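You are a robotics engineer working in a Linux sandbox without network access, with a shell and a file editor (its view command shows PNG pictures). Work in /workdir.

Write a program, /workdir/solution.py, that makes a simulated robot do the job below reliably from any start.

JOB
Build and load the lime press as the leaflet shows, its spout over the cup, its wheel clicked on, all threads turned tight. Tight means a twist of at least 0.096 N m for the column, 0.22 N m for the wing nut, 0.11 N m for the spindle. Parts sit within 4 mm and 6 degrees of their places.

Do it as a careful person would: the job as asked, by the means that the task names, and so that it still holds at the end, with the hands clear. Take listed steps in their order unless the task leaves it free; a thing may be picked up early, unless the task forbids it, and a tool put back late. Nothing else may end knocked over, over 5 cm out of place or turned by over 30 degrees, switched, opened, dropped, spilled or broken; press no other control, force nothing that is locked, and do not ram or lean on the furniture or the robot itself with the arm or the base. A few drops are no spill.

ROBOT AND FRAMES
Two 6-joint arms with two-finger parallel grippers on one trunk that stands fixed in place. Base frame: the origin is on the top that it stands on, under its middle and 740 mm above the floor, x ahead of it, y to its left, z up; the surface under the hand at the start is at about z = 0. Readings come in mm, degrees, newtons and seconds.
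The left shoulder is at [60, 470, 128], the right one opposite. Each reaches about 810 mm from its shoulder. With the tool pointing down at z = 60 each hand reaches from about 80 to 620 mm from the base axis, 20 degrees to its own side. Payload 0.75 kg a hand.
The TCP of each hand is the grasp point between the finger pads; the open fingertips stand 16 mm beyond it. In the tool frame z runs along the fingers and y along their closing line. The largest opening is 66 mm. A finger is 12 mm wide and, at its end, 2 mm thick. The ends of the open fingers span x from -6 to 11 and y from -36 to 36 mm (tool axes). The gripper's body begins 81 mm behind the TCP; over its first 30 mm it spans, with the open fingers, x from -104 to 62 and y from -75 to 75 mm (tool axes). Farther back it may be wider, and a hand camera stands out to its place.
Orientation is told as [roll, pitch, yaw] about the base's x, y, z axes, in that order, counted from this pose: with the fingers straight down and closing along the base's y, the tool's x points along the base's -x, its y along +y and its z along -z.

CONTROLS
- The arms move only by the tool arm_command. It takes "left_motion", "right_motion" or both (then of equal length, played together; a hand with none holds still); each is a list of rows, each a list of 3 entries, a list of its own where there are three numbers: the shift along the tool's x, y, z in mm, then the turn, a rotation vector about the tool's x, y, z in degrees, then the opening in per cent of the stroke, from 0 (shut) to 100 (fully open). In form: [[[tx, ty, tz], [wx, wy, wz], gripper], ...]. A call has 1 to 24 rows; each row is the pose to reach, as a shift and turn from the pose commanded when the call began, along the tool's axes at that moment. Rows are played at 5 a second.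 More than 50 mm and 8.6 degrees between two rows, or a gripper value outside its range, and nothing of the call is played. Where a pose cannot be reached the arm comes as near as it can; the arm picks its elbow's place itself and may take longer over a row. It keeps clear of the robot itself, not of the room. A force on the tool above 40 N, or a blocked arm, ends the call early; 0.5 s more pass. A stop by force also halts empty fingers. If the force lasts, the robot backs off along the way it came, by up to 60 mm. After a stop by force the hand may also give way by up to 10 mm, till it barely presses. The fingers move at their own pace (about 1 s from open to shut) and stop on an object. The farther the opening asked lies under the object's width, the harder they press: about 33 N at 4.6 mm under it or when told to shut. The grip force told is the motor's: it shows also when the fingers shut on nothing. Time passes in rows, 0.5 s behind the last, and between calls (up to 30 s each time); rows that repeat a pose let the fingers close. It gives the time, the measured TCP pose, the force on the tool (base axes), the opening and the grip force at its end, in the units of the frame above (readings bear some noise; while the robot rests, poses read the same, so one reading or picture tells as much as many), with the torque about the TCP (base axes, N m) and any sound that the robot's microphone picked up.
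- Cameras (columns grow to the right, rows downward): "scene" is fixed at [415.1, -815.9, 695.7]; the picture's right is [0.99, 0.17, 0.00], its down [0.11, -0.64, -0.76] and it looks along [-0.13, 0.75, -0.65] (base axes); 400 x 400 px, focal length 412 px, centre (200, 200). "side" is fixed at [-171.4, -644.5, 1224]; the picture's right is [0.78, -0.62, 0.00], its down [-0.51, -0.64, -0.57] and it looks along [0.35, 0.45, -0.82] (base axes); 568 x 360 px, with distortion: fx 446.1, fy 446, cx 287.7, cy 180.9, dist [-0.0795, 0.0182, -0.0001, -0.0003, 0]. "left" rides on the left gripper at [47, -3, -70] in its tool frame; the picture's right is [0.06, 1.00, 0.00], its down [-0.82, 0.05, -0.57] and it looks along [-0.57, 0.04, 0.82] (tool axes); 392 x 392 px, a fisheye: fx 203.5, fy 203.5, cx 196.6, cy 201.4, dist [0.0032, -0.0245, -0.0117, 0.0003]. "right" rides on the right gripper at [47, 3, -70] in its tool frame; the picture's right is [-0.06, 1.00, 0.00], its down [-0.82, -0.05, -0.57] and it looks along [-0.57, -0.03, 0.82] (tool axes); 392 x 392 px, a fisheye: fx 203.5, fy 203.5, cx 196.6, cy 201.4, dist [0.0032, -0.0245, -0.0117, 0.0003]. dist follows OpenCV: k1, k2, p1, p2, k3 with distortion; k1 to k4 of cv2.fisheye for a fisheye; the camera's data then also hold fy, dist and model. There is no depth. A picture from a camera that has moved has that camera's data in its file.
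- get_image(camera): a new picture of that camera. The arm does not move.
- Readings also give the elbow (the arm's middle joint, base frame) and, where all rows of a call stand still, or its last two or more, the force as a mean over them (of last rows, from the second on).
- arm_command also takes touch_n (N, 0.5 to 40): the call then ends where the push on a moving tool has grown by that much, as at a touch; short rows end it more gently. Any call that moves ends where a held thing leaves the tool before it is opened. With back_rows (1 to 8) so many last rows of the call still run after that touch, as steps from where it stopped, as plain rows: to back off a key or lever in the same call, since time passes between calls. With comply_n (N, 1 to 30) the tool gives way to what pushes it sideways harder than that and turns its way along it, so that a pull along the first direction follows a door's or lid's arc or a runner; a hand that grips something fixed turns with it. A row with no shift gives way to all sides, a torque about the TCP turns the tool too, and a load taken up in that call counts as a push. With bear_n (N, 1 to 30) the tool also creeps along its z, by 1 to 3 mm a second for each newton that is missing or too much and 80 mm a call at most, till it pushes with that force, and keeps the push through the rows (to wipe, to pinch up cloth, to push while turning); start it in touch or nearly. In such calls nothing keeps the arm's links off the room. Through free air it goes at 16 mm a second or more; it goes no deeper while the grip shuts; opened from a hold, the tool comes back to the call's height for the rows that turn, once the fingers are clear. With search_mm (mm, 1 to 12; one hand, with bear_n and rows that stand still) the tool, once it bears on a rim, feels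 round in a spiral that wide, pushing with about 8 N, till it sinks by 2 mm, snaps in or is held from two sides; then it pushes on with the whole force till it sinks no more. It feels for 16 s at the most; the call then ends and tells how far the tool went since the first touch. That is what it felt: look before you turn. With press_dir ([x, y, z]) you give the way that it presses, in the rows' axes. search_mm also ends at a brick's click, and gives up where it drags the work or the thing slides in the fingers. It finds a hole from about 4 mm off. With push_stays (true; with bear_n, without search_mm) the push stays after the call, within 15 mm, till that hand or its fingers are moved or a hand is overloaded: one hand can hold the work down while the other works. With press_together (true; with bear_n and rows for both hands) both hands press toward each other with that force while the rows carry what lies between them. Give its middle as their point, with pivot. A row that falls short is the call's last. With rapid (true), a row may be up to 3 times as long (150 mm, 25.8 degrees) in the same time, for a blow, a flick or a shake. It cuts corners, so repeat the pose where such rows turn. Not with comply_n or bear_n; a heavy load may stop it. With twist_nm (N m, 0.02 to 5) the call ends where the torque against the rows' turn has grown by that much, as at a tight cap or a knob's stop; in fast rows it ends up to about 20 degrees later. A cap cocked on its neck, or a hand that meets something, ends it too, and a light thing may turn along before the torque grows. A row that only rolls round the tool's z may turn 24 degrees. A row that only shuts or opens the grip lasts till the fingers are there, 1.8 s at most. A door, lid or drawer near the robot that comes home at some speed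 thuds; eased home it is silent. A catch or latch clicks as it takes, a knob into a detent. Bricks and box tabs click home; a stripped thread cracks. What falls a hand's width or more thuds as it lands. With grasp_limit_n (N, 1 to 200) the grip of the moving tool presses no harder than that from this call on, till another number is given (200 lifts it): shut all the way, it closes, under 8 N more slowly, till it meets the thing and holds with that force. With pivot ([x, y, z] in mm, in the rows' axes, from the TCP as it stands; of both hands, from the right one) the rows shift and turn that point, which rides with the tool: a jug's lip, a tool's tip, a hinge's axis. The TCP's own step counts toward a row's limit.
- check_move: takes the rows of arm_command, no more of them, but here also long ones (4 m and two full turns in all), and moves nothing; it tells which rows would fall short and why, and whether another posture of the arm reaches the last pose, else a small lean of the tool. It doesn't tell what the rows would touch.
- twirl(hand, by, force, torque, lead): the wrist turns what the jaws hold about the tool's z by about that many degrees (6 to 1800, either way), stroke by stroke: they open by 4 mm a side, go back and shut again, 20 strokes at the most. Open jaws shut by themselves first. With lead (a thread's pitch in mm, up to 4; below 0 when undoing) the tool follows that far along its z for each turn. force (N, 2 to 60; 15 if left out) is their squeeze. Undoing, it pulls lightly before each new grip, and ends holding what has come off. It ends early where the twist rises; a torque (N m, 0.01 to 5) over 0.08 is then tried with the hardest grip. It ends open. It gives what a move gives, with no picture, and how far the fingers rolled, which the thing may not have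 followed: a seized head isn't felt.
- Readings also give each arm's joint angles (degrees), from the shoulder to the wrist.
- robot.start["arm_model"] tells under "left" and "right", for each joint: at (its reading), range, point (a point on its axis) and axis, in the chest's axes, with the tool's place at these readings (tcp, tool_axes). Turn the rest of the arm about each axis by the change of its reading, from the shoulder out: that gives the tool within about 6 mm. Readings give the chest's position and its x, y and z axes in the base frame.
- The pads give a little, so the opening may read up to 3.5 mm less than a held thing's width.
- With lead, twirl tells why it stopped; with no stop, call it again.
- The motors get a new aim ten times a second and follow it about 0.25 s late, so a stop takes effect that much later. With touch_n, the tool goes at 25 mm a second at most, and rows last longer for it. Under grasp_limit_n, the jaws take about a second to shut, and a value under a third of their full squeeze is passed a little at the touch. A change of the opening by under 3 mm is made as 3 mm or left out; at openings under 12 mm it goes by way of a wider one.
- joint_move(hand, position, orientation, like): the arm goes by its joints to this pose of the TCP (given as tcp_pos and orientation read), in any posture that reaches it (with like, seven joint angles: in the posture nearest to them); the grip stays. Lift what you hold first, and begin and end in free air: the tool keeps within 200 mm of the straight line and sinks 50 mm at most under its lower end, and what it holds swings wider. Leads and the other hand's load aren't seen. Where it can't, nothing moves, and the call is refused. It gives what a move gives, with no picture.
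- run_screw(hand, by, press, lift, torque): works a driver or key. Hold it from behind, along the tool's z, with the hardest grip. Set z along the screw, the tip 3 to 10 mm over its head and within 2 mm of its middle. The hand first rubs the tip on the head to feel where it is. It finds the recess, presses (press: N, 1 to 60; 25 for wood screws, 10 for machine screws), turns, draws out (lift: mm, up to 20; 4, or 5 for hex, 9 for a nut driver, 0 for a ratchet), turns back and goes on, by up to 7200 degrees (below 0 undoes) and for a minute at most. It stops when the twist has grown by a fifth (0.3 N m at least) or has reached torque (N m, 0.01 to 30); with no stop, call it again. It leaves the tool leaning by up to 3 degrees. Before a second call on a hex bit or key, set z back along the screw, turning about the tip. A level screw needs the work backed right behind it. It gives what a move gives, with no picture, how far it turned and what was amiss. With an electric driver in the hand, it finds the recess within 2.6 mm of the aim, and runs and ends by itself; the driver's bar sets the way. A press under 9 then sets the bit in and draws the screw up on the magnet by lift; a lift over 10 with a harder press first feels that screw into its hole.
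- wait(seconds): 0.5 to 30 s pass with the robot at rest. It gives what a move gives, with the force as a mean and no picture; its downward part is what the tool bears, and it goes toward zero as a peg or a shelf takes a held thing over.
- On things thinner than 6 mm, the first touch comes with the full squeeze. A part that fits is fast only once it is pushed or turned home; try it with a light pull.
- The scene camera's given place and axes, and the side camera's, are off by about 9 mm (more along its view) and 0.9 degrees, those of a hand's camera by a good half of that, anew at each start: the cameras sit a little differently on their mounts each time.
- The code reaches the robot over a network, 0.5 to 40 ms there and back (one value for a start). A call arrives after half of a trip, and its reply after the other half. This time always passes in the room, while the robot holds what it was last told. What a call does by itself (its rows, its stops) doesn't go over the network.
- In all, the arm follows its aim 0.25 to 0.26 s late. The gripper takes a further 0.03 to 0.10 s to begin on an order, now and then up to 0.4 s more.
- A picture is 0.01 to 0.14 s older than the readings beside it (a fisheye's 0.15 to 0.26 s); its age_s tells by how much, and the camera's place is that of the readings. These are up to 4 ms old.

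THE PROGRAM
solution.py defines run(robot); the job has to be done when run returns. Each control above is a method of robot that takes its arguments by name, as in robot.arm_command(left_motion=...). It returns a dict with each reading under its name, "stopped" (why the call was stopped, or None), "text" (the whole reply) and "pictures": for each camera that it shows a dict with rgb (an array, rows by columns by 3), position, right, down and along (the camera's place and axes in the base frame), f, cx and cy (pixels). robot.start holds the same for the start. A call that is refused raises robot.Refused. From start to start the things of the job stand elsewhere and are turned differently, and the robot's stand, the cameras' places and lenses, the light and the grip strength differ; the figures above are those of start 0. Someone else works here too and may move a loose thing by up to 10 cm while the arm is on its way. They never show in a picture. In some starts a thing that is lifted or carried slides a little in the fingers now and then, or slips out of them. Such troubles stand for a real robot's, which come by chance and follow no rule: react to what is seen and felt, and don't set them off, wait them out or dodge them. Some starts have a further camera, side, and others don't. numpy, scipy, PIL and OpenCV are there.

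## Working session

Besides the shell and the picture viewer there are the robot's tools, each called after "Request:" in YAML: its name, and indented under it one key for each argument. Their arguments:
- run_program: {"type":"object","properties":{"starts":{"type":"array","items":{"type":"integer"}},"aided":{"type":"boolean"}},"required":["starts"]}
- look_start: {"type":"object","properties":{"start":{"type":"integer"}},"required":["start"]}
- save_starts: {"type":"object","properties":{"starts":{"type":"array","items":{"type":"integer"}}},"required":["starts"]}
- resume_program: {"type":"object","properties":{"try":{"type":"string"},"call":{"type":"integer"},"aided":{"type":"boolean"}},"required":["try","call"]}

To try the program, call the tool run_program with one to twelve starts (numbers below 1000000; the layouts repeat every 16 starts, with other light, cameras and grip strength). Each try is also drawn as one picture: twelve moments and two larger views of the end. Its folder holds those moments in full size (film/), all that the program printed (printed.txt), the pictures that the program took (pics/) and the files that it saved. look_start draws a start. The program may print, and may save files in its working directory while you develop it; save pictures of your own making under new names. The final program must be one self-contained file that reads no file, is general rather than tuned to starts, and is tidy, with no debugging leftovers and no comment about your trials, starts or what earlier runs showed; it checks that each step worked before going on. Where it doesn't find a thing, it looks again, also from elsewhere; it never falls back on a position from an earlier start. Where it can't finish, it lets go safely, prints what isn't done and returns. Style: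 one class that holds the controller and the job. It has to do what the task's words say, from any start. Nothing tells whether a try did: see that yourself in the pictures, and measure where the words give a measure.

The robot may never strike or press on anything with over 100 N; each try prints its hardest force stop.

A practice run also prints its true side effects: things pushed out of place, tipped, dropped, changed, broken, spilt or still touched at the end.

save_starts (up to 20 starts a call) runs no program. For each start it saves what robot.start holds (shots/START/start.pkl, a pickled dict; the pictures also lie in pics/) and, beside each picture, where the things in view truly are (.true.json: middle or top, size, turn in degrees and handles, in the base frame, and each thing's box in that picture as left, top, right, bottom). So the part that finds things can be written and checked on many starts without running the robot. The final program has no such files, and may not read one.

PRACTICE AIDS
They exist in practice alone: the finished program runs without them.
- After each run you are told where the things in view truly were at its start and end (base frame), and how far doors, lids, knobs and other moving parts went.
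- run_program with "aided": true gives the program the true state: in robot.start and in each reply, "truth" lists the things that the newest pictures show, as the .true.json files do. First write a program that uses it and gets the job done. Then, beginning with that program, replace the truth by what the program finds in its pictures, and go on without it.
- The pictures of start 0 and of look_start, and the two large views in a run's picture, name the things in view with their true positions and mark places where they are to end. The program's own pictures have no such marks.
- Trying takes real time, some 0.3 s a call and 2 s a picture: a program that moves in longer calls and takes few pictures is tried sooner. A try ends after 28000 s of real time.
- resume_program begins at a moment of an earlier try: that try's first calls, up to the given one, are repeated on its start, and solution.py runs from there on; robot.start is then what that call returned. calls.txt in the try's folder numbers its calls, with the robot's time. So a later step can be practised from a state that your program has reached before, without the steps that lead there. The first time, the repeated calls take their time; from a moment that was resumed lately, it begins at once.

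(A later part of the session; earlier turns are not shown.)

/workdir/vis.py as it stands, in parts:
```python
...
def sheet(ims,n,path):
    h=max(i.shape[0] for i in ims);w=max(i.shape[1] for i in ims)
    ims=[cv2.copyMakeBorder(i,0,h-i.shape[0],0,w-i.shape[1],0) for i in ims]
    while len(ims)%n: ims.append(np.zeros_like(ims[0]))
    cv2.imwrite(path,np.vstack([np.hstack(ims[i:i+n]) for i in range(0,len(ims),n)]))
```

```bash
cd /workdir; cat src/a_geom.py src/b_vision.py
```

```text
"""Builds and loads the lime press with two arms, guided by the hand cameras."""
import itertools
from types import SimpleNamespace as Data

import cv2
import numpy as np
from scipy.spatial import ConvexHull

HANDS = ("left", "right")
X, Y, Z = np.eye(3)


# ---------------------------------------------------------------- poses (4 x 4, mm, degrees)

def unit(v):
    v = np.asarray(v, float)
    return v / (np.linalg.norm(v, axis=-1, keepdims=True) + 1e-12)


def norm(v):
    return float(np.linalg.norm(v))


def turn(vector):
    return cv2.Rodrigues(np.radians(np.asarray(vector, float)))[0]


def turn_vector(rotation):
    return np.degrees(cv2.Rodrigues(np.ascontiguousarray(rotation))[0].ravel())


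def turn_onto(a, b):
    """The shortest turn that takes direction a to direction b."""
    axis = np.cross(a, b)
    return turn(unit(axis) * np.degrees(np.arctan2(norm(axis), np.dot(a, b))))


def angle(a, b):
    return float(np.degrees(np.arctan2(norm(np.cross(a, b)), np.dot(a, b))))


def heading(v):
    return float(np.degrees(np.arctan2(v[1], v[0])))


def wrap(degrees, period=360):
    return (degrees + period / 2) % period - period / 2


def pose(position=(0, 0, 0), rotation=np.eye(3)):
    result = np.eye(4)
    result[:3, :3], result[:3, 3] = rotation, position
    return result


def inverse(frame):
    return pose(-frame[:3, :3].T @ frame[:3, 3], frame[:3, :3].T)


def place(frame, points):
    return np.asarray(points, float) @ frame[:3, :3].T + frame[:3, 3]


def moved(frame, shift):
    return pose(frame[:3, 3] + shift, frame[:3, :3])


def nudged(frame, step):
    """The frame shifted by step[:3] and turned about its origin by step[3:], in outer axes."""
    return pose(frame[:3, 3] + step[:3], turn(step[3:]) @ frame[:3, :3])


def difference(frame, other):
    """The step that nudges other onto frame."""
    return np.r_[frame[:3, 3] - other[:3, 3], turn_vector(frame[:3, :3] @ other[:3, :3].T)]


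def swung(frame, centre, vector):
    rotation = turn(vector)
    return pose(centre + rotation @ (frame[:3, 3] - centre), rotation @ frame[:3, :3])


DOWN = np.diag([-1.0, 1.0, -1.0])


def tool_axes(yaw, lean=0.0):
    """Fingers down and closing level; a positive lean points them forward, away from the camera."""
    return turn(Z * yaw) @ turn(-Y * lean) @ DOWN


# ---------------------------------------------------------------- the arms

UPPER_ARM, FOREARM, HAND_LENGTH = np.array([60.0, 0.0, 300.0]), 300.3, 199.8
WRIST_TO_TOOL = np.array([[0.0, 0.0, 1.0], [0.0, 1.0, 0.0], [-1.0, 0.0, 0.0]])
JOINT_PLAY = np.array([0.27, 0.55, 0.52, 0.2, 0.22, 0.36])
JOINT_LIMITS = np.array([[-170, -98, 24, -120, 18, -168], [170, 66, 172, 120, 121, 168]])


def arm_frames(shoulder, q):
    """Elbow, wrist, joint axes and tool pose for six joint angles (counted as on the right arm)."""
    waist = turn(Z * q[0])
    upper = waist @ turn(Y * q[1])
    fore = upper @ turn(Y * (q[2] - 90))
    rolled = fore @ turn(X * q[3])
    hand = rolled @ turn(Y * q[4])
    elbow = shoulder + upper @ UPPER_ARM
    wrist = elbow + fore[:, 0] * FOREARM
    axes = np.array([Z, waist[:, 1], waist[:, 1], fore[:, 0], rolled[:, 1], hand[:, 0]])
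    return elbow, wrist, axes, pose(wrist + hand[:, 0] * HAND_LENGTH, hand @ turn(X * q[5]) @ WRIST_TO_TOOL)


def forward(shoulder, q):
    return arm_frames(shoulder, q)[3]


def joints_for(shoulder, tool):
    """Joint angles for a tool pose; beyond the reach the arm comes out straight."""
    wrist = tool[:3, 3] - HAND_LENGTH * tool[:3, 2] - shoulder
    upper, bend = norm(UPPER_ARM), np.degrees(np.arctan2(UPPER_ARM[0], UPPER_ARM[2]))
    span = np.clip(norm(wrist), 20, upper + FOREARM - 1e-6)
    at_shoulder = np.degrees(np.arccos((upper ** 2 + span ** 2 - FOREARM ** 2) / (2 * upper * span)))
    at_elbow = np.degrees(np.arccos((upper ** 2 + FOREARM ** 2 - span ** 2) / (2 * upper * FOREARM)))
    q = [heading(wrist), angle(wrist, Z) - at_shoulder - bend, 180 - at_elbow + bend]
    m = (turn(Z * q[0]) @ turn(Y * (q[1] + q[2] - 90))).T @ tool[:3, :3] @ WRIST_TO_TOOL.T
    hand = [np.arctan2(m[1, 0], -m[2, 0]), np.arccos(np.clip(m[0, 0], -1, 1)), np.arctan2(m[0, 1], m[0, 2])]
    return np.r_[q, np.degrees(hand)]


def sag(shoulder, q):
    """How far the command has to lead each joint to carry the arm's own weight."""
    elbow, wrist, axes, tool = arm_frames(shoulder, q)
    hand = place(tool, [-10, 0, -110])

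    def lever(joint, pivot, mass):
        return axes[joint] @ np.cross(mass - pivot, -Z) / 300

    return -np.array([0, 0.2 * lever(1, shoulder, elbow) + 0.42 * lever(1, shoulder, hand),
                      0.52 * lever(2, elbow, hand), lever(3, wrist, hand), 0.75 * lever(4, wrist, hand), 0])


# ---------------------------------------------------------------- solids and their outlines

def circle(radius, z, centre=(0, 0), count=40):
    a = np.linspace(0, 2 * np.pi, count, endpoint=False)
    return np.c_[centre[0] + radius * np.cos(a), centre[1] + radius * np.sin(a), np.full(count, float(z))]


def solid(*corners):
    corners = np.vstack(corners).astype(float)
    faces = np.unique(np.round(ConvexHull(corners).equations, 5), axis=0)
    return Data(corners=corners, centre=corners.mean(0), faces=faces)


def cylinder(radius, low, high, centre=(0, 0)):
    count = 40 if radius > 12 else 24
    radius *= 1 + 3.3 / count ** 2
    return solid(circle(radius, low, centre, count), circle(radius, high, centre, count))


def box(xs, ys, zs):
    return solid(list(itertools.product(xs, ys, zs)))


def hull(corners, eye):
    """Those corners that make the outline of a convex solid, in order."""
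    rays = unit(corners - eye)
    mean = unit(rays.mean(0))
    for _ in range(20):
        worst = np.argmin(rays @ mean)
        if rays[worst] @ mean > 0.05:
            break
        mean = unit(mean + 0.2 * rays[worst])
    local = rays @ turn_onto(Z, mean + 1e-6 * X)
    flat = local[:, :2] / np.maximum(local[:, 2:], 0.01)
    return corners[cv2.convexHull(flat.astype(np.float32), returnPoints=False).ravel()]


def line_edges(chain, inside, eye, closed=True, spacing=0.011):
    """Samples along a chain of points, each as (point, point further on, point on the inner side)."""
    chain = np.vstack([chain, chain[:1]]) if closed else np.asarray(chain, float)
    run = np.r_[0, np.cumsum(np.linalg.norm(np.diff(unit(chain - eye), axis=0), axis=1) + 1e-9)]
    count = max(3, int(run[-1] / spacing))
    at = (np.arange(count) + 0.5) * run[-1] / count
    piece = np.searchsorted(run, at) - 1
    along = chain[piece + 1] - chain[piece]
    points = chain[piece] + along * ((at - run[piece]) / (run[piece + 1] - run[piece]))[:, None]
    return np.stack([points, points + 0.3 * unit(along), points + 0.3 * unit(inside - points)], 1)


def hidden(points, eye, body):
    """Whether the solid lies between the eye and each point."""
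    start = body.faces[:, :3] @ eye + body.faces[:, 3] + 0.15
    slope = (points - eye) @ body.faces[:, :3].T
    cross = -start / np.where(np.abs(slope) < 1e-9, 1e-9, slope)
    enter = np.where(slope < 0, cross, 0).max(1)
    leave = np.where(slope >= 0, cross, 1).min(1)
    return enter < leave


def outline(shape, eye, spacing=0.011):
    """The visible edges of a shape: the outlines of its solids and its rims that face the eye."""
    pieces = []
    for body in shape.solids:
        edges = line_edges(hull(body.corners, eye), body.centre, eye, spacing=spacing)
        for other in shape.solids:
            if other is not body:
                edges = edges[~hidden(edges[:, 0], eye, other)]
        pieces.append(edges)
    for rim, facing in shape.rims:
        if facing * (eye[2] - rim[0, 2]) > 0.15 * norm(eye - rim.mean(0)):
            edges = line_edges(rim, rim.mean(0), eye, spacing=spacing)
            for body in shape.solids:
                edges = edges[~hidden(edges[:, 0] + Z * facing * 0.1, eye, body)]
            pieces.append(edges)
    return np.vstack(pieces)


# ---------------------------------------------------------------- pictures

def to_pixels(lens, points):
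    """Pixels of points given in the axes of a fisheye camera."""
    off_axis = np.hypot(points[..., 0], points[..., 1]) + 1e-9
    theta = np.minimum(np.arctan2(off_axis, points[..., 2]), 1.35)
    k, t = lens.dist, theta * theta
    scale = lens.f * theta * (1 + t * (k[0] + t * (k[1] + t * (k[2] + t * k[3])))) / off_axis
    return points[..., :2] * scale[..., None] + lens.centre


def pixel_rays(lens, pixels):
    flat = (np.asarray(pixels, float) - lens.centre) / lens.f
    radius = np.linalg.norm(flat, axis=-1, keepdims=True) + 1e-9
    k, grid = lens.dist, np.linspace(0, 1.35, 200)
    t = grid * grid
    theta = np.interp(radius, grid * (1 + t * (k[0] + t * (k[1] + t * (k[2] + t * k[3])))), grid)
    return np.concatenate([flat / radius * np.sin(theta), np.cos(theta)], -1)


def project(view, points):
    return to_pixels(view.lens, (points - view.camera[:3, 3]) @ view.camera[:3, :3])


def sample(image, pixels, outside=0):
    flat = np.ascontiguousarray(pixels.reshape(-1, 2), np.float32)
    padded = np.zeros((-(-len(flat) // 1024) * 1024 or 1024, 2), np.float32)
    padded[:len(flat)] = flat
    values = cv2.remap(image, padded.reshape(-1, 1024, 2), None, cv2.INTER_LINEAR, borderValue=outside)
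    return values.reshape(-1, *image.shape[2:])[:len(flat)].reshape(*pixels.shape[:-1], *image.shape[2:])


def paint(mask, lens, seen_at, solids):
    """Marks where solids appear, given their frame in the camera's axes."""
    for body in solids:
        corners = place(seen_at, body.corners)
        if corners[:, 2].max() > 5:
            rim = line_edges(hull(corners, np.zeros(3)), corners.mean(0), np.zeros(3), spacing=0.03)[:, 0]
            cv2.fillPoly(mask, [np.round(to_pixels(lens, rim) * 8).astype(np.int32)], 1, shift=3)
    return mask


def grown(mask, pixels):
    return cv2.dilate(mask, cv2.getStructuringElement(cv2.MORPH_ELLIPSE, (2 * pixels + 1,) * 2))


def edge_hits(lens, image, blocked, edges, reach):
    """Looks across each edge sample for the picture's edge: place, outward normal and weight.

    In an image of one channel only a fall from the inside outward counts.
    """
    pixels = to_pixels(lens, edges)
    at, along = pixels[:, 0], unit(pixels[:, 1] - pixels[:, 0])
    normal = along[:, ::-1] * [1, -1]
    normal *= np.where(((pixels[:, 2] - at) * normal).sum(1) > 0, -1, 1)[:, None]
    steps = np.arange(-np.ceil(2 * reach) - 2, np.ceil(2 * reach) + 2.1) / 2
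    line = at[:, None] + steps[:, None] * normal[:, None]
    profile = sum(sample(image, line + side * along[:, None]) for side in (-1, 0, 1)) / 3
    fall = profile[:, :-2] - profile[:, 2:]
    fall = np.linalg.norm(fall, axis=2) if fall.ndim == 3 else fall
    steps, rows = steps[1:-1], np.arange(len(at))
    peak = (fall[:, 1:-1] >= fall[:, :-2]) & (fall[:, 1:-1] >= fall[:, 2:])
    best = np.argmax(fall[:, 1:-1] * peak * np.exp(-0.7 * (steps[1:-1] / reach) ** 2), 1) + 1
    left, top, right = fall[rows, best - 1], fall[rows, best], fall[rows, best + 1]
    offset = steps[best] + 0.25 * np.clip((right - left) / (2 * top - left - right + 1e-6), -2, 2)
    found = at + normal * offset[:, None]
    seen = (sample(blocked, at, 1) == 0)
    weight = np.clip(top - 0.3, 0, 1) * peak[rows, best - 1] * seen * (sample(blocked, found, 1) == 0)
    return found, normal, weight, seen


def fit(sights, frames_of, information, reaches, start=None):
    """Finds the parameters that lay model edges on picture edges, under a prior around zero.

    Each sight has lens, image, blocked and edges(eye); frames_of(x) gives the model's frame in
    the camera's axes for each of them.
    """
    x = np.zeros(len(information)) if start is None else start.copy()
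    posterior, support, count = information, 0.0, 0
    for reach in reaches:
        frames = frames_of(x)
        shifted = [frames_of(x + 0.01 * axis) for axis in np.eye(len(x))]
        slopes, gaps, weights, seen = [], [], [], []
        for index, (sight, frame) in enumerate(zip(sights, frames)):
            edges = sight.edges(inverse(frame)[:3, 3])
            found, normal, weight, shown = edge_hits(sight.lens, sight.image, sight.blocked, place(frame, edges), reach)
            points = np.array([place(each[index], edges[:, 0]) for each in [frames] + shifted])
            gap = ((to_pixels(sight.lens, points) - found) * normal).sum(2)
            slopes.append((gap[1:] - gap[0]).T * 100)
            gaps.append(gap[0]), weights.append(weight), seen.append(shown)
        slope, gap, weight, seen = np.vstack(slopes), np.hstack(gaps), np.hstack(weights), np.hstack(seen)
        step, noise = np.zeros(len(x)), max(0.9, reach / 2.5)
        for scale in np.geomspace(reach, max(0.45, reach / 6), 6):
            trust = weight / (1 + ((gap + slope @ step) / scale) ** 2) ** 1.5 / noise ** 2
            posterior = information + slope.T @ (slope * trust[:, None])
            step = -np.linalg.solve(posterior, slope.T @ (gap * trust) + information @ x)
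        x = x + step
        count = int(seen.sum())
        support = float((np.minimum(2 * weight, 1) * (np.abs(gap + slope @ step) < 0.8)).sum() / max(count, 1))
    return Data(x=x, information=posterior, support=support, count=count)
```

```bash
cd /workdir; cat src/m_motion.py src/x_dbg.py dev.py vis.py
```

```text
class LimePress:
    def __init__(self, robot):
        self.robot = robot
        self.reply = robot.start
        self.shoulder, self.offsets, self.play, self.opening = {}, {}, {}, {}
        chest = np.array(robot.start["chest position"])
        for hand in HANDS:
            self.shoulder[hand] = np.round(chest) + robot.start["arm_model"][hand]["point"][1]
            self.offsets[hand], self.play[hand], self.opening[hand] = np.zeros(6), np.zeros(6), 100.0

    # ------------------------------------------------------------ moving

    def read_joints(self, hand):
        roll, pitch, yaw = self.reply[hand + "_orientation"]
        axes = turn(Z * yaw) @ turn(Y * pitch) @ turn(X * roll) @ DOWN
        return joints_for(self.shoulder[hand], pose(self.reply[hand + "_tcp_pos"], axes))

    def tool(self, hand):
        return forward(self.shoulder[hand], self.read_joints(hand) + self.offsets[hand])

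    def run_joints(self, hand, track, contact=False, **options):
        shoulder = self.shoulder[hand]
        before = self.read_joints(hand)
        play = self.play[hand].copy()
        command = forward(shoulder, before + sag(shoulder, before) + play)
        aims, last = [], before
        for q in track:
            q = q - self.offsets[hand]
            step = q - last
            play = play + (np.sign(step) * JOINT_PLAY - play) * np.clip((np.abs(step) - 0.015) / 0.03, 0, 1)
            aims.append(q + sag(shoulder, q) + play)
            last = q
        for first in range(0, len(aims), 24):
            rows = []
            for aim in aims[first:first + 24]:
                row = inverse(command) @ forward(shoulder, aim)
                rows.append([row[:3, 3].tolist(), turn_vector(row[:3, :3]).tolist(), self.opening[hand]])
            self.reply = self.robot.arm_command(**{hand + "_motion": rows}, **options)
            command = forward(shoulder, aim)
            cut_short = self.reply["stopped"] or "out of reach" in self.reply["text"]
            if cut_short:
                break
        now = self.read_joints(hand)
        play = aim - now - sag(shoulder, now)
        if self.reply["stopped"]:
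            play = -sag(shoulder, now)
        elif cut_short:
            play = np.zeros(6)
        elif not contact:
            play = np.clip(play, -JOINT_PLAY * 1.15, JOINT_PLAY * 1.15)
        self.play[hand] = play
        return not cut_short

    def track(self, hand, start, goal, pace=40.0, ease=True):
        shoulder = self.shoulder[hand]
        roll = joints_for(shoulder, start)[5], joints_for(shoulder, goal)[5]
        swing = turn_vector(turn_onto(start[:3, 2], goal[:3, 2]))

        def at(part):
            axes = turn(swing * part) @ start[:3, :3]
            q = joints_for(shoulder, pose(start[:3, 3] + part * (goal[:3, 3] - start[:3, 3]), axes))
            return np.r_[q[:5], roll[0] + part * (roll[1] - roll[0])]

        samples = [forward(shoulder, at(part)) for part in np.linspace(0, 1, 9)]
        steps = np.array([difference(b, a) for a, b in zip(samples, samples[1:])])
        count = 8 * max(np.linalg.norm(steps[:, :3], axis=1).max() / pace,
                        np.linalg.norm(steps[:, 3:], axis=1).max() / min(6.5, pace / 4))
        parts = list(np.linspace(0, 1, int(count) + 2)[1:])
        if ease:
            parts[-1:] = [1 - 0.4 / len(parts), 1 - 0.12 / len(parts), 1]
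        return [at(part) for part in parts]

    def move(self, hand, *goals, pace=40.0, **options):
        track, start = [], self.tool(hand)
        for goal in goals:
            track += self.track(hand, start, goal, pace, ease=goal is goals[-1])
            start = goal
        return self.run_joints(hand, track, **options)

    def grip(self, hand, width, **options):
        self.opening[hand] = float(np.clip(width / 0.66, 0, 100))
        self.reply = self.robot.arm_command(**{hand + "_motion": [[[0, 0, 0], [0, 0, 0], self.opening[hand]]]}, **options)

import pickle,time
np.set_printoptions(precision=1,suppress=True,linewidth=200)
LOG=[]
def pic(c,cam,tag):
    r=c.robot.get_image(camera=cam)
    LOG.append((tag,r['pictures'][cam],{k:v for k,v in c.reply.items() if k!='pictures'},r.get('truth')))
def save(): pickle.dump(LOG,open('log.pkl','wb'))
def say(c): print('\n'.join(l for l in c.reply['text'].split('\n') if not l.startswith(('left_','right_','chest','time','left joints','right joints'))))
import pickle,glob,sys,time
for f in sorted(glob.glob('/workdir/src/[a-l]_*.py')): exec(compile(open(f).read(),f,'exec'))
from vis import sheet
np.set_printoptions(precision=2,suppress=True,linewidth=200)
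SH={'left':np.array([60.,470,128]),'right':np.array([60.,-470,128])}
def rd(d,h):
    r,p,y=d[h+'_orientation']; return pose(d[h+'_tcp_pos'],turn(Z*y)@turn(Y*p)@turn(X*r)@DOWN)
def lens_of(p): return Data(f=p['f'],centre=np.array([p['cx'],p['cy']]),dist=p['dist'])
def cam_of(p):
    u,_,v=np.linalg.svd(np.array([p['right'],p['down'],p['along']]).T); return pose(p['position'],u@v)
def hand_of(p,d): return min(HANDS,key=lambda h:norm(p['position']-np.array(d[h+'_tcp_pos'])))
def draw(rgb,pts,c=None,half=60,k=4,gamma=.8):
    c=np.round(np.median(pts[0],0) if c is None else c).astype(int); c=np.clip(c,half,392-half)
    a=(255*(rgb[c[1]-half:c[1]+half,c[0]-half:c[0]+half,::-1]/255.)**gamma).astype(np.uint8); a=cv2.resize(a,None,fx=k,fy=k,interpolation=cv2.INTER_CUBIC)
    for P,col in zip(pts,[(0,255,0),(255,0,255),(255,255,0),(0,0,255)]):
        for u in (P-c+half+.5)*k:
            if np.all(np.isfinite(u)) and np.abs(u).max()<1e4: cv2.circle(a,(int(u[0]*8-4),int(u[1]*8-4)),7,col,-1,cv2.LINE_AA,3)
    return a
import numpy as np, cv2, pickle
def proj(p,P):
    d=np.asarray(P,float)-p['position']
    x=d@p['right'];y=d@p['down'];z=d@p['along']
    if p.get('model')=='fisheye':
        r=np.hypot(x,y)+1e-9; th=np.arctan2(r,z); k=p['dist']; t2=th*th
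        td=th*(1+t2*(k[0]+t2*(k[1]+t2*(k[2]+t2*k[3]))))
        td=np.where(th>1.3,9,td)
        return np.stack([p['cx']+p['f']*td*x/r,p['cy']+p['f']*td*y/r],-1)
    x=x/z;y=y/z
    if 'dist' in p:
        k=p['dist'];r2=x*x+y*y;s=1+k[0]*r2+k[1]*r2*r2; x=x*s;y=y*s
    return np.stack([p['cx']+p['f']*x,p['cy']+p['f']*y],-1)
def rect(p,o,u,v,w,h,s):
    a,b=np.meshgrid(np.arange(int(w*s))/s,np.arange(int(h*s))/s)
    P=np.array(o,float)+a[...,None]*np.array(u,float)+b[...,None]*np.array(v,float)
    q=proj(p,P).astype(np.float32)
    return cv2.remap(np.ascontiguousarray(p['rgb'][:,:,::-1]),q[...,0],q[...,1],cv2.INTER_CUBIC)
def sheet(ims,n,path):
    h=max(i.shape[0] for i in ims);w=max(i.shape[1] for i in ims)
    ims=[cv2.copyMakeBorder(i,0,h-i.shape[0],0,w-i.shape[1],0) for i in ims]
    while len(ims)%n: ims.append(np.zeros_like(ims[0]))
    cv2.imwrite(path,np.vstack([np.hstack(ims[i:i+n]) for i in range(0,len(ims),n)]))
```

View /workdir/start0/pics/000_scene.png

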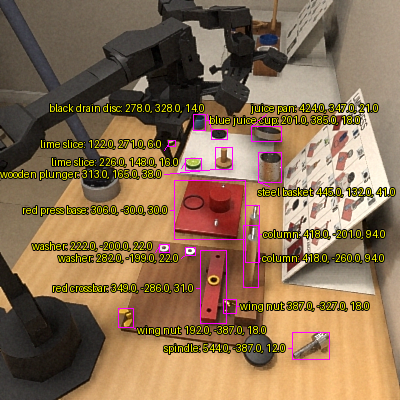

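```bash
cd /workdir; ls v runs/007_start0 runs/007_start0/* | head -80; cat ex.py; cat t4.py; python3 -c "
import json;d=json.load(open('shots/0/pics/'+[f for f in __import__('os').listdir('shots/0/pics') if 'scene' in f and 'true' in f][0]));print(json.dumps(d)[:3000])"
```

```text
runs/007_start0/calls.txt
runs/007_start0/film.png
runs/007_start0/log.pkl
runs/007_start0/printed.txt
runs/007_start0/solution.py

runs/007_start0:
calls.txt
film
film.png
log.pkl
pics
printed.txt
solution.py

runs/007_start0/film:
00_0s.png
01_11s.png
02_17s.png
03_29s.png
04_40s.png
05_52s.png
06_57s.png
07_67s.png
08_78s.png
09_89s.png
10_97s.png
11_104s.png

runs/007_start0/pics:
000_left.json
000_left.png
000_right.json
000_right.png
000_scene.json
000_scene.png
000_side.json
000_side.png
006_right.json
006_right.png
010_right.json
010_right.png
015_right.json
015_right.png
019_right.json
019_right.png
027_right.json
027_right.png
031_right.json
031_right.png
036_right.json
036_right.png
041_right.json
041_right.png
044_right.json
044_right.png
048_right.json
048_right.png
053_right.json
053_right.png
056_right.json
056_right.png
061_right.json
061_right.png
065_right.json
065_right.png
069_right.json
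069_right.png
074_right.json
074_right.png
080_right.json
080_right.png
085_right.json
085_right.png
090_left.json
090_left.png
092_left.json
092_left.png
094_right.json
094_right.png
def run(robot):
    try: run2(robot)
    finally: save()
def run2(robot):
    c=LimePress(robot); rng=np.random.default_rng(1)
    def go(h,T,n=1,pr=False,**k):
        for i in range(n):
            ok=c.move(h,T,**k); e=difference(c.tool(h),T)
            if pr or not ok: print(h,i,T[:3,3],'err',e,ok,c.reply['time'])
            if not ok: say(c)
    def look(h,tag,tgt,yaw,lean,dist,zs=140):
        R=tool_axes(yaw,lean); p=np.array(tgt)-R[:,2]*dist-R[:,0]*(8-0.1*dist); T=pose(p,R); S=c.tool(h)
        if norm(S[:2,3]-p[:2])>70: c.move(h,moved(S,Z*max(0,zs-S[2,3])),moved(T,Z*max(0,zs-p[2])))
        go(h,T); c.reply=robot.wait(seconds=.5); pic(c,h,tag)
    go('left',pose([260,330,220],tool_axes(0)))
    h='right'
    for yaw,lean,d in ((60,10,190),(0,10,190),(120,20,170),(60,25,60)): look(h,'base',[316,-50,30],yaw,lean,d,200)
    T=pose([334,-100,120],tool_axes(54,10)); go(h,T,3,True)
    for i in range(0):
        T=moved(T,rng.normal(size=3)*[1,2,4,8][i%4]); go(h,T,3,True)
    look(h,'washer',[222,-200,22],50,0,30); look(h,'washer',[222,-200,22],60,30,40)
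    look(h,'bar',[349,-300,40],0,30,60)
    look(h,'nut',[192,-387,18],30,0,28);look(h,'nut',[192,-387,18],30,-25,28);look(h,'nut',[192,-387,18],10,-10,28)
    look(h,'wheel',[430,-410,20],10,0,45); look(h,'wheel',[430,-410,20],10,30,50)
    look(h,'spindle',[544,-387,15],10,0,35); look(h,'spindle',[544,-387,15],-50,0,35); look(h,'spindle',[544,-387,15],10,40,45)
    look(h,'tray',[420,-380,15],10,0,110)
    go(h,pose([330,-330,215],tool_axes(20,0)))
    look(h,'col',[418,-260,165],20,45,50,200)
    go(h,pose([360,-260,240],tool_axes(20)))
    look(h,'col',[418,-260,177],20,0,30,200)
    go(h,pose([330,-130,230],tool_axes(0)));go(h,pose([330,-100,170],tool_axes(0)))
    go('left',pose([300,30,200],tool_axes(-80,50))); pic(c,'left','grip')
    go(h,pose([330,-100,170],tool_axes(90)));pic(c,'left','grip')
    for w in (40,20,0): c.grip(h,w); print(w,c.reply['right_grip_width'],c.reply['time']); pic(c,h,'fing')
    pic(c,'left','grip')
    save()
from dev import *
V=[]
for s in range(16):
    d=pickle.load(open(f'shots/{s}/start.pkl','rb'))
    for h in HANDS: V.append((2*s+HANDS.index(h),d['pictures'][h],d,h))
L=pickle.load(open('runs/007_start0/log.pkl','rb'))
for i in (3,20,21): V.append((1,L[i][1],L[i][2],'right'))
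# hand triangulation of the corners
def tri(px):
    A=[];b=[]
    for i,u in px:
        p,d=L[i][1:3]; M=inverse(rd(d,'right'))@cam_of(p); r=M[:3,:3]@pixel_rays(lens_of(p),u); o=M[:3,3]+Y*d['right_grip_width']/2
        Q=np.eye(3)-np.outer(r,r); A.append(Q); b.append(Q@o)
    return np.linalg.lstsq(np.vstack(A),np.hstack(b),rcond=None)[0]
for px in ([(3,(121,163)),(21,(169.5,158))],[(3,(125.5,181)),(21,(173,178))],[(3,(85,347)),(21,(145,362))],[(3,(8,221)),(21,(47,218))],[(3,(106,199)),(21,(162,194))]): print(tri(px))
G=np.array([[32,18,-44],[5,1.5,16],[-5,0,16],[-22,0,-48.]])
def edges(G,w,eye):
    E=[]
    for sg in(-1,1):
        C=(G+Y*w/2)*[1,sg,1]; ins=np.array([4,sg*(w/2+3),-8])
        for a,b,lo,hi in((0,1,.25,.95),(1,2,.15,.85),(2,3,.04,.7)):
            t=np.linspace(lo,hi,8 if a==1 else 30)[:,None]; P=C[a]+t*(C[b]-C[a]); E.append(np.stack([P,P+.3*unit(C[b]-C[a]),P+.3*unit(ins-P)],1))
    return np.vstack(E)
Xs=np.zeros((32,6)); sig=np.array([4,4,4,.5,.5,.5])
for it,re in enumerate([(30,20,12,6,3),(20,8,4,3),(6,3,2),(3,2),(3,2),(3,2)]):
    A=[];B=[];sup=[]
    for k in range(32):
        vs=[v for v in V if v[0]==k]; Ms=[inverse(rd(d,h))@cam_of(p) for _,p,d,h in vs]
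        S=[Data(lens=lens_of(p),image=-6*np.log(cv2.GaussianBlur(p['rgb'].astype(np.float32).max(2),(0,0),.7)+40),blocked=np.zeros((392,392),np.uint8),edges=(lambda eye,w=d[h+'_grip_width']:edges(G,w,eye))) for _,p,d,h in vs]
        fr=lambda x:[inverse(nudged(M,x)) for M in Ms]
        r=fit(S,fr,np.diag(1/sig**2),re,Xs[k]); Xs[k]=r.x; sup.append(r.support)
        H=[edge_hits(s.lens,s.image,s.blocked,place(f,s.edges(0)),re[-1]) for s,f in zip(S,fr(r.x))]
        def f(x,G): return np.r_[np.hstack([((to_pixels(s.lens,place(F,edges(G,v[2][v[3]+'_grip_width'],0)[:,0]))-h[0])*h[1]).sum(1)*h[2] for s,F,h,v in zip(S,fr(x),H,vs)]),x/sig]
        r0=f(r.x,G); w=1/np.sqrt(1+(r0/(.5 if it>1 else 2))**2); w[-6:]=1
        Jx=np.array([f(r.x+e*.01,G)-r0 for e in np.eye(6)]).T*100*w[:,None]; Jg=np.array([f(r.x,G+e.reshape(4,3)*.01)-r0 for e in np.eye(12)]).T*100*w[:,None]
        Q=np.linalg.qr(Jx)[0]; A.append(Jg-Q@(Q.T@Jg)); B.append(r0*w-Q@(Q.T@(r0*w)))
    pr=np.ones((4,3))*.3; pr[:,2]=100; pr[2,1]=100
    G=G-np.linalg.lstsq(np.vstack(A+[np.diag(pr.ravel())]),np.r_[np.hstack(B),np.zeros(12)],rcond=None)[0].reshape(4,3)
    print(G.ravel(),np.mean(sup).round(2),np.min(sup).round(2),Xs.mean(0),Xs.std(0))
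print(Xs[[0,1,6,7,14,15]])
{"time_s": 0.0, "things": [{"name": "red press base", "centre": [306.0, -30.0, 30.0], "size": [200.0, 155.0, 60.0], "yaw": -90.0, "tilt": 0, "foot_top_z": [0.0, 60.0], "box": [174, 180, 245, 239]}, {"name": "blue juice cup", "centre": [201.0, 385.0, 18.0], "size": [44.0, 44.0, 36.0], "yaw": -132.0, "tilt": 0, "foot_top_z": [0.0, 36.0], "box": [193, 114, 205, 130]}, {"name": "juice pan", "centre": [424.0, 347.0, 21.0], "size": [84.0, 102.0, 27.0], "yaw": -123.0, "tilt": 16, "foot_top_z": [-5.0, 47.0], "box": [251, 126, 281, 141]}, {"name": "black drain disc", "centre": [278.0, 328.0, 14.0], "size": [51.0, 51.0, 8.0], "yaw": -166.0, "tilt": 0, "foot_top_z": [10.0, 18.0], "box": [211, 129, 227, 139]}, {"name": "steel basket", "centre": [445.0, 132.0, 41.0], "size": [59.0, 59.0, 62.0], "yaw": 180.0, "tilt": 0, "foot_top_z": [10.0, 72.0], "box": [258, 152, 281, 182]}, {"name": "lime slice", "centre": [122.0, 271.0, 6.0], "size": [46.0, 46.0, 12.0], "yaw": -13.0, "tilt": 0, "foot_top_z": [0.0, 12.0], "box": [168, 140, 175, 146]}, {"name": "lime slice", "centre": [226.0, 148.0, 16.0], "size": [46.0, 46.0, 12.0], "yaw": 130.0, "tilt": 0, "foot_top_z": [10.0, 22.0], "box": [185, 158, 201, 170]}, {"name": "wooden plunger", "centre": [313.0, 165.0, 38.0], "size": [51.0, 51.0, 56.0], "yaw": -90.0, "tilt": 0, "foot_top_z": [10.0, 66.0], "box": [215, 147, 232, 169]}, {"name": "red crossbar", "centre": [349.0, -286.0, 31.0], "size": [176.0, 30.0, 18.0], "yaw": -89.0, "tilt": 0, "foot_top_z": [22.0, 40.0], "box": [200, 250, 226, 323]}, {"name": "washer", "centre": [282.0, -199.0, 22.0], "size": [22.0, 22.0, 3.0], "yaw": -89.0, "tilt": 0, "foot_top_z": [20.0, 23.0], "box": [185, 247, 195, 255]}, {"name": "washer", "centre": [222.0, -200.0, 22.0], "size": [22.0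, 22.0, 3.0], "yaw": -89.0, "tilt": 0, "foot_top_z": [20.0, 23.0], "box": [159, 244, 169, 252]}, {"name": "column", "centre": [418.0, -201.0, 94.0], "size": [19.0, 19.0, 167.0], "yaw": -89.0, "tilt": 0, "foot_top_z": [10.0, 177.0], "box": [245, 205, 259, 262]}, {"name": "wing nut", "centre": [387.0, -327.0, 18.0], "size": [39.0, 16.0, 21.0], "yaw": 55.0, "tilt": 90, "foot_top_z": [5.0, 31.0], "box": [223, 299, 236, 313]}, {"name": "column", "centre": [418.0, -260.0, 94.0], "size": [19.0, 19.0, 167.0], "yaw": -89.0, "tilt": 0, "foot_top_z": [10.0, 177.0], "box": [243, 225, 258, 287]}, {"name": "wing nut", "centre": [192.0, -387.0, 18.0], "size": [39.0, 16.0, 21.0], "yaw": -53.0, "tilt": 90, "foot_top_z": [5.0, 31.0], "box": [118, 308, 133, 327]}, {"name": "spindle", "centre": [544.0, -387.0, 12.0], "size": [28.0, 28.0, 78.0], "yaw": -58.0, "tilt": 81, "foot_top_z": [-13.0, 37.0], "box": [292, 332, 329, 359]}]}
```

```bash
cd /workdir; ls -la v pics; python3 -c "
import pickle
L=pickle.load(open('runs/007_start0/log.pkl','rb'))
print(L[0][3]); print(L[0][2].keys()); print(L[0][2]['text'])
"
```

```text
pics:
total 8
drwxr-xr-x 2 agent agent 4096 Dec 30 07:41 .
drwxr-xr-x 8 agent agent 4096 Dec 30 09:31 ..

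v:
total 27252
drwxr-xr-x 2 agent agent    4096 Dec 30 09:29 .
drwxr-xr-x 8 agent agent    4096 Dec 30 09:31 ..
-rw-r--r-- 1 agent agent 1511691 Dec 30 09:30 a.png
-rw-r--r-- 1 agent agent 5299963 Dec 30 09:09 all_left.png
-rw-r--r-- 1 agent agent 5013322 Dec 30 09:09 all_right.png
-rw-r--r-- 1 agent agent 6006863 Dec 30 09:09 all_scene.png
-rw-r--r-- 1 agent agent 1219643 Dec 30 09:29 b.png
-rw-r--r-- 1 agent agent 2483815 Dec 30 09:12 leaf.png
-rw-r--r-- 1 agent agent 1388569 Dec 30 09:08 s0_left.png
-rw-r--r-- 1 agent agent 1257991 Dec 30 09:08 s0_right.png
-rw-r--r-- 1 agent agent 1791619 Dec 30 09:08 s0_scene.png
-rw-r--r-- 1 agent agent 1904185 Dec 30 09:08 s0_side.png
None
dict_keys(['stopped', 'text', 'time', 'left_tcp_pos', 'left_orientation', 'left_ft_force', 'left_mean force', 'left_moment', 'left_grip_width', 'left_grip_force', 'left_joint angles', 'left_elbow', 'right_tcp_pos', 'right_orientation', 'right_ft_force', 'right_mean force', 'right_moment', 'right_grip_width', 'right_grip_force', 'right_joint angles', 'right_elbow', 'chest position', 'chest axes'])
time: 7.6
left_tcp_pos: [259.0, 330.8, 219.9]
left_orientation: [0.2, 0.0, -0.1]
left_ft_force: [2.5, -0.5, 0.8]
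left_mean force: [1.31, -1.59, 0.47]
left_moment: [0.0, -0.04, 0.0]
left_grip_width: 65.9
left_grip_force: 0.1
left_joint angles: [35.1, -21.9, 0.0, 113.6, -0.2, 88.4, 35.0]
left_elbow: [14.0, 503.1, 428.9]
right_tcp_pos: [293.3, -86.7, 212.0]
right_orientation: [0.1, -9.9, 60.3]
right_ft_force: [2.2, 3.5, 2.2]
right_mean force: [2.17, 3.63, 1.25]
right_moment: [-0.06, -0.03, -0.04]
right_grip_width: 65.9
right_grip_force: 0.1
right_joint angles: [58.5, 10.7, 0.0, 79.8, 0.4, 79.7, -1.9]
right_elbow: [120.1, -372.0, 411.8]
chest position: [0.0, 0.0, 128.1]
chest axes: [[1.0, 0.0, 0.0], [0.0, 1.0, 0.0], [0.0, 0.0, 1.0]]
```

```bash
cd /workdir; python3 -c "
import cv2
a=cv2.imread('v/leaf.png'); print(a.shape); cv2.imwrite('v/a.png',cv2.resize(a,None,fx=1100/a.shape[1],fy=1100/a.shape[1],interpolation=cv2.INTER_AREA))
"
```

```text
(1064, 1848, 3)
```

View /workdir/v/a.png

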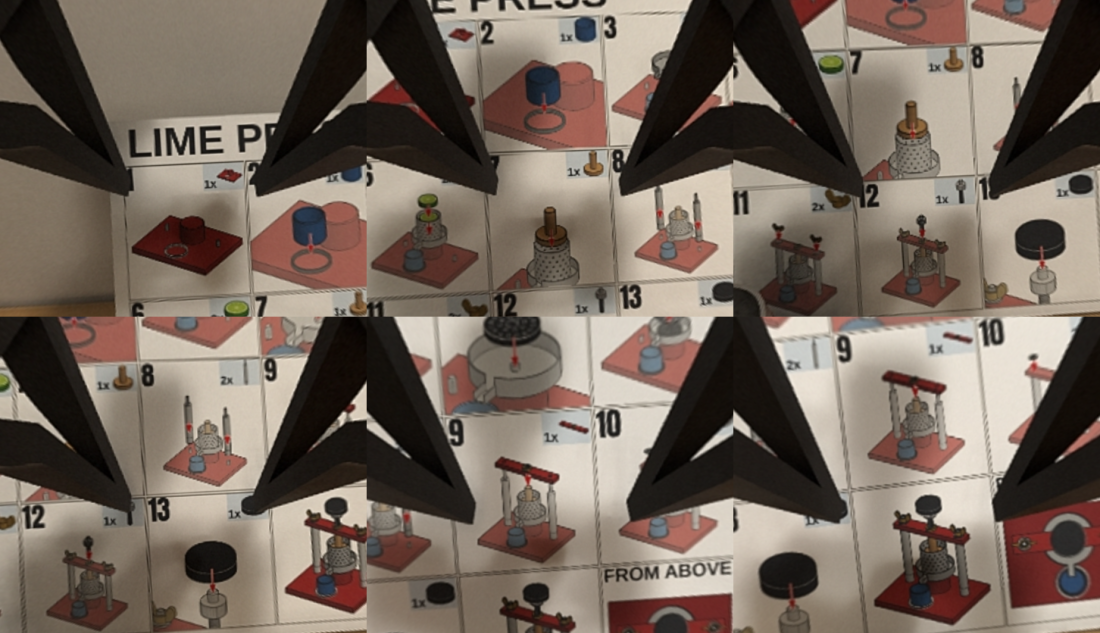

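```bash
cd /workdir; cat > t5.py <<'E'
from dev import *
L=pickle.load(open('runs/004_start0/log.pkl','rb'))
ims=[]
for i in (0,1,2,3,4,5,6,7,9):
    a=L[i][1]['rgb'][:,:,::-1]; a=(255*(a/255.)**.75).astype(np.uint8)
    ims.append(a[80:392,20:372].copy())
sheet(ims,3,'v/a.png')
E
python3 t5.py
```

```text
(no output)
```

View /workdir/v/a.png

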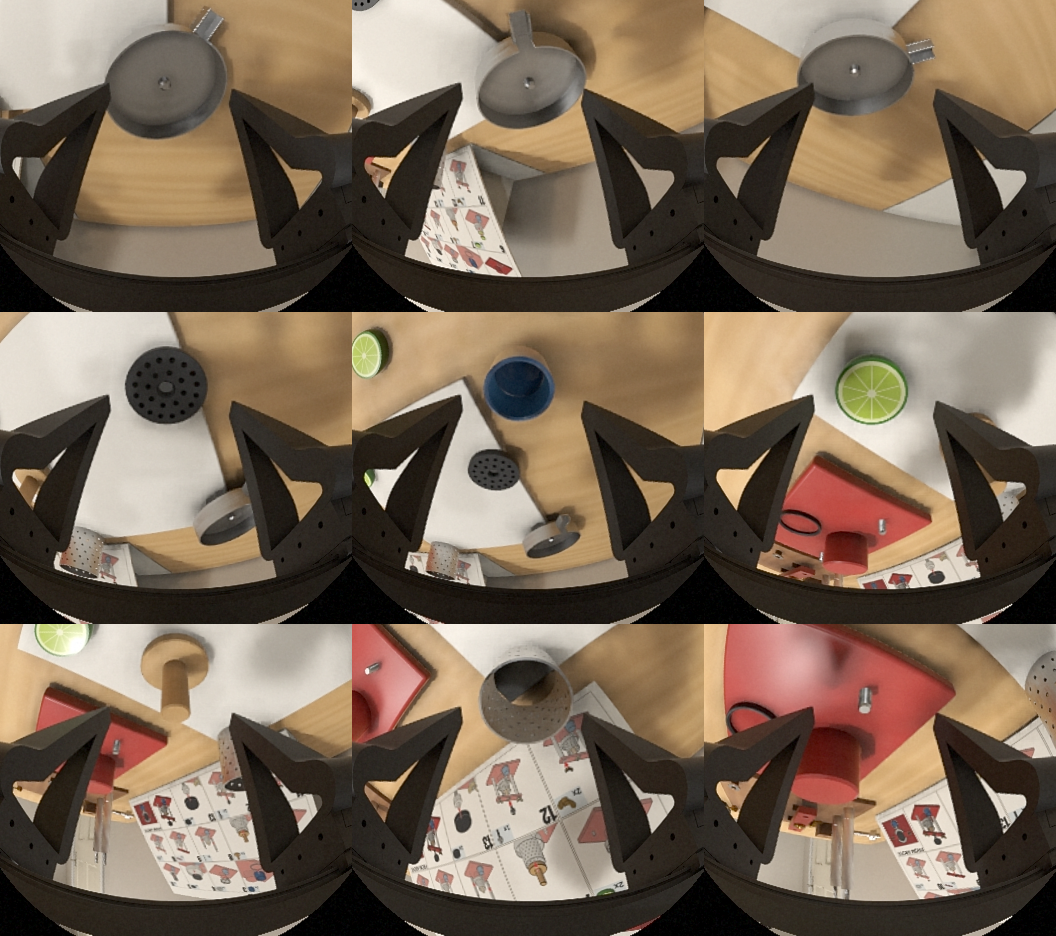

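```bash
cd /workdir; cat > t5.py <<'E'
from dev import *
L=pickle.load(open('runs/007_start0/log.pkl','rb'))
ims=[]
for i in (0,3,4,6,7,8,10,12,13,15,16,17):
    a=L[i][1]['rgb'][::-1,::-1,::-1]; a=(255*(a/255.)**.75).astype(np.uint8)
    ims.append(cv2.resize(a[130:370,76:316],None,fx=1.4,fy=1.4,interpolation=cv2.INTER_CUBIC))
sheet(ims,4,'v/a.png')
E
python3 t5.py
```

```text
(no output)
```

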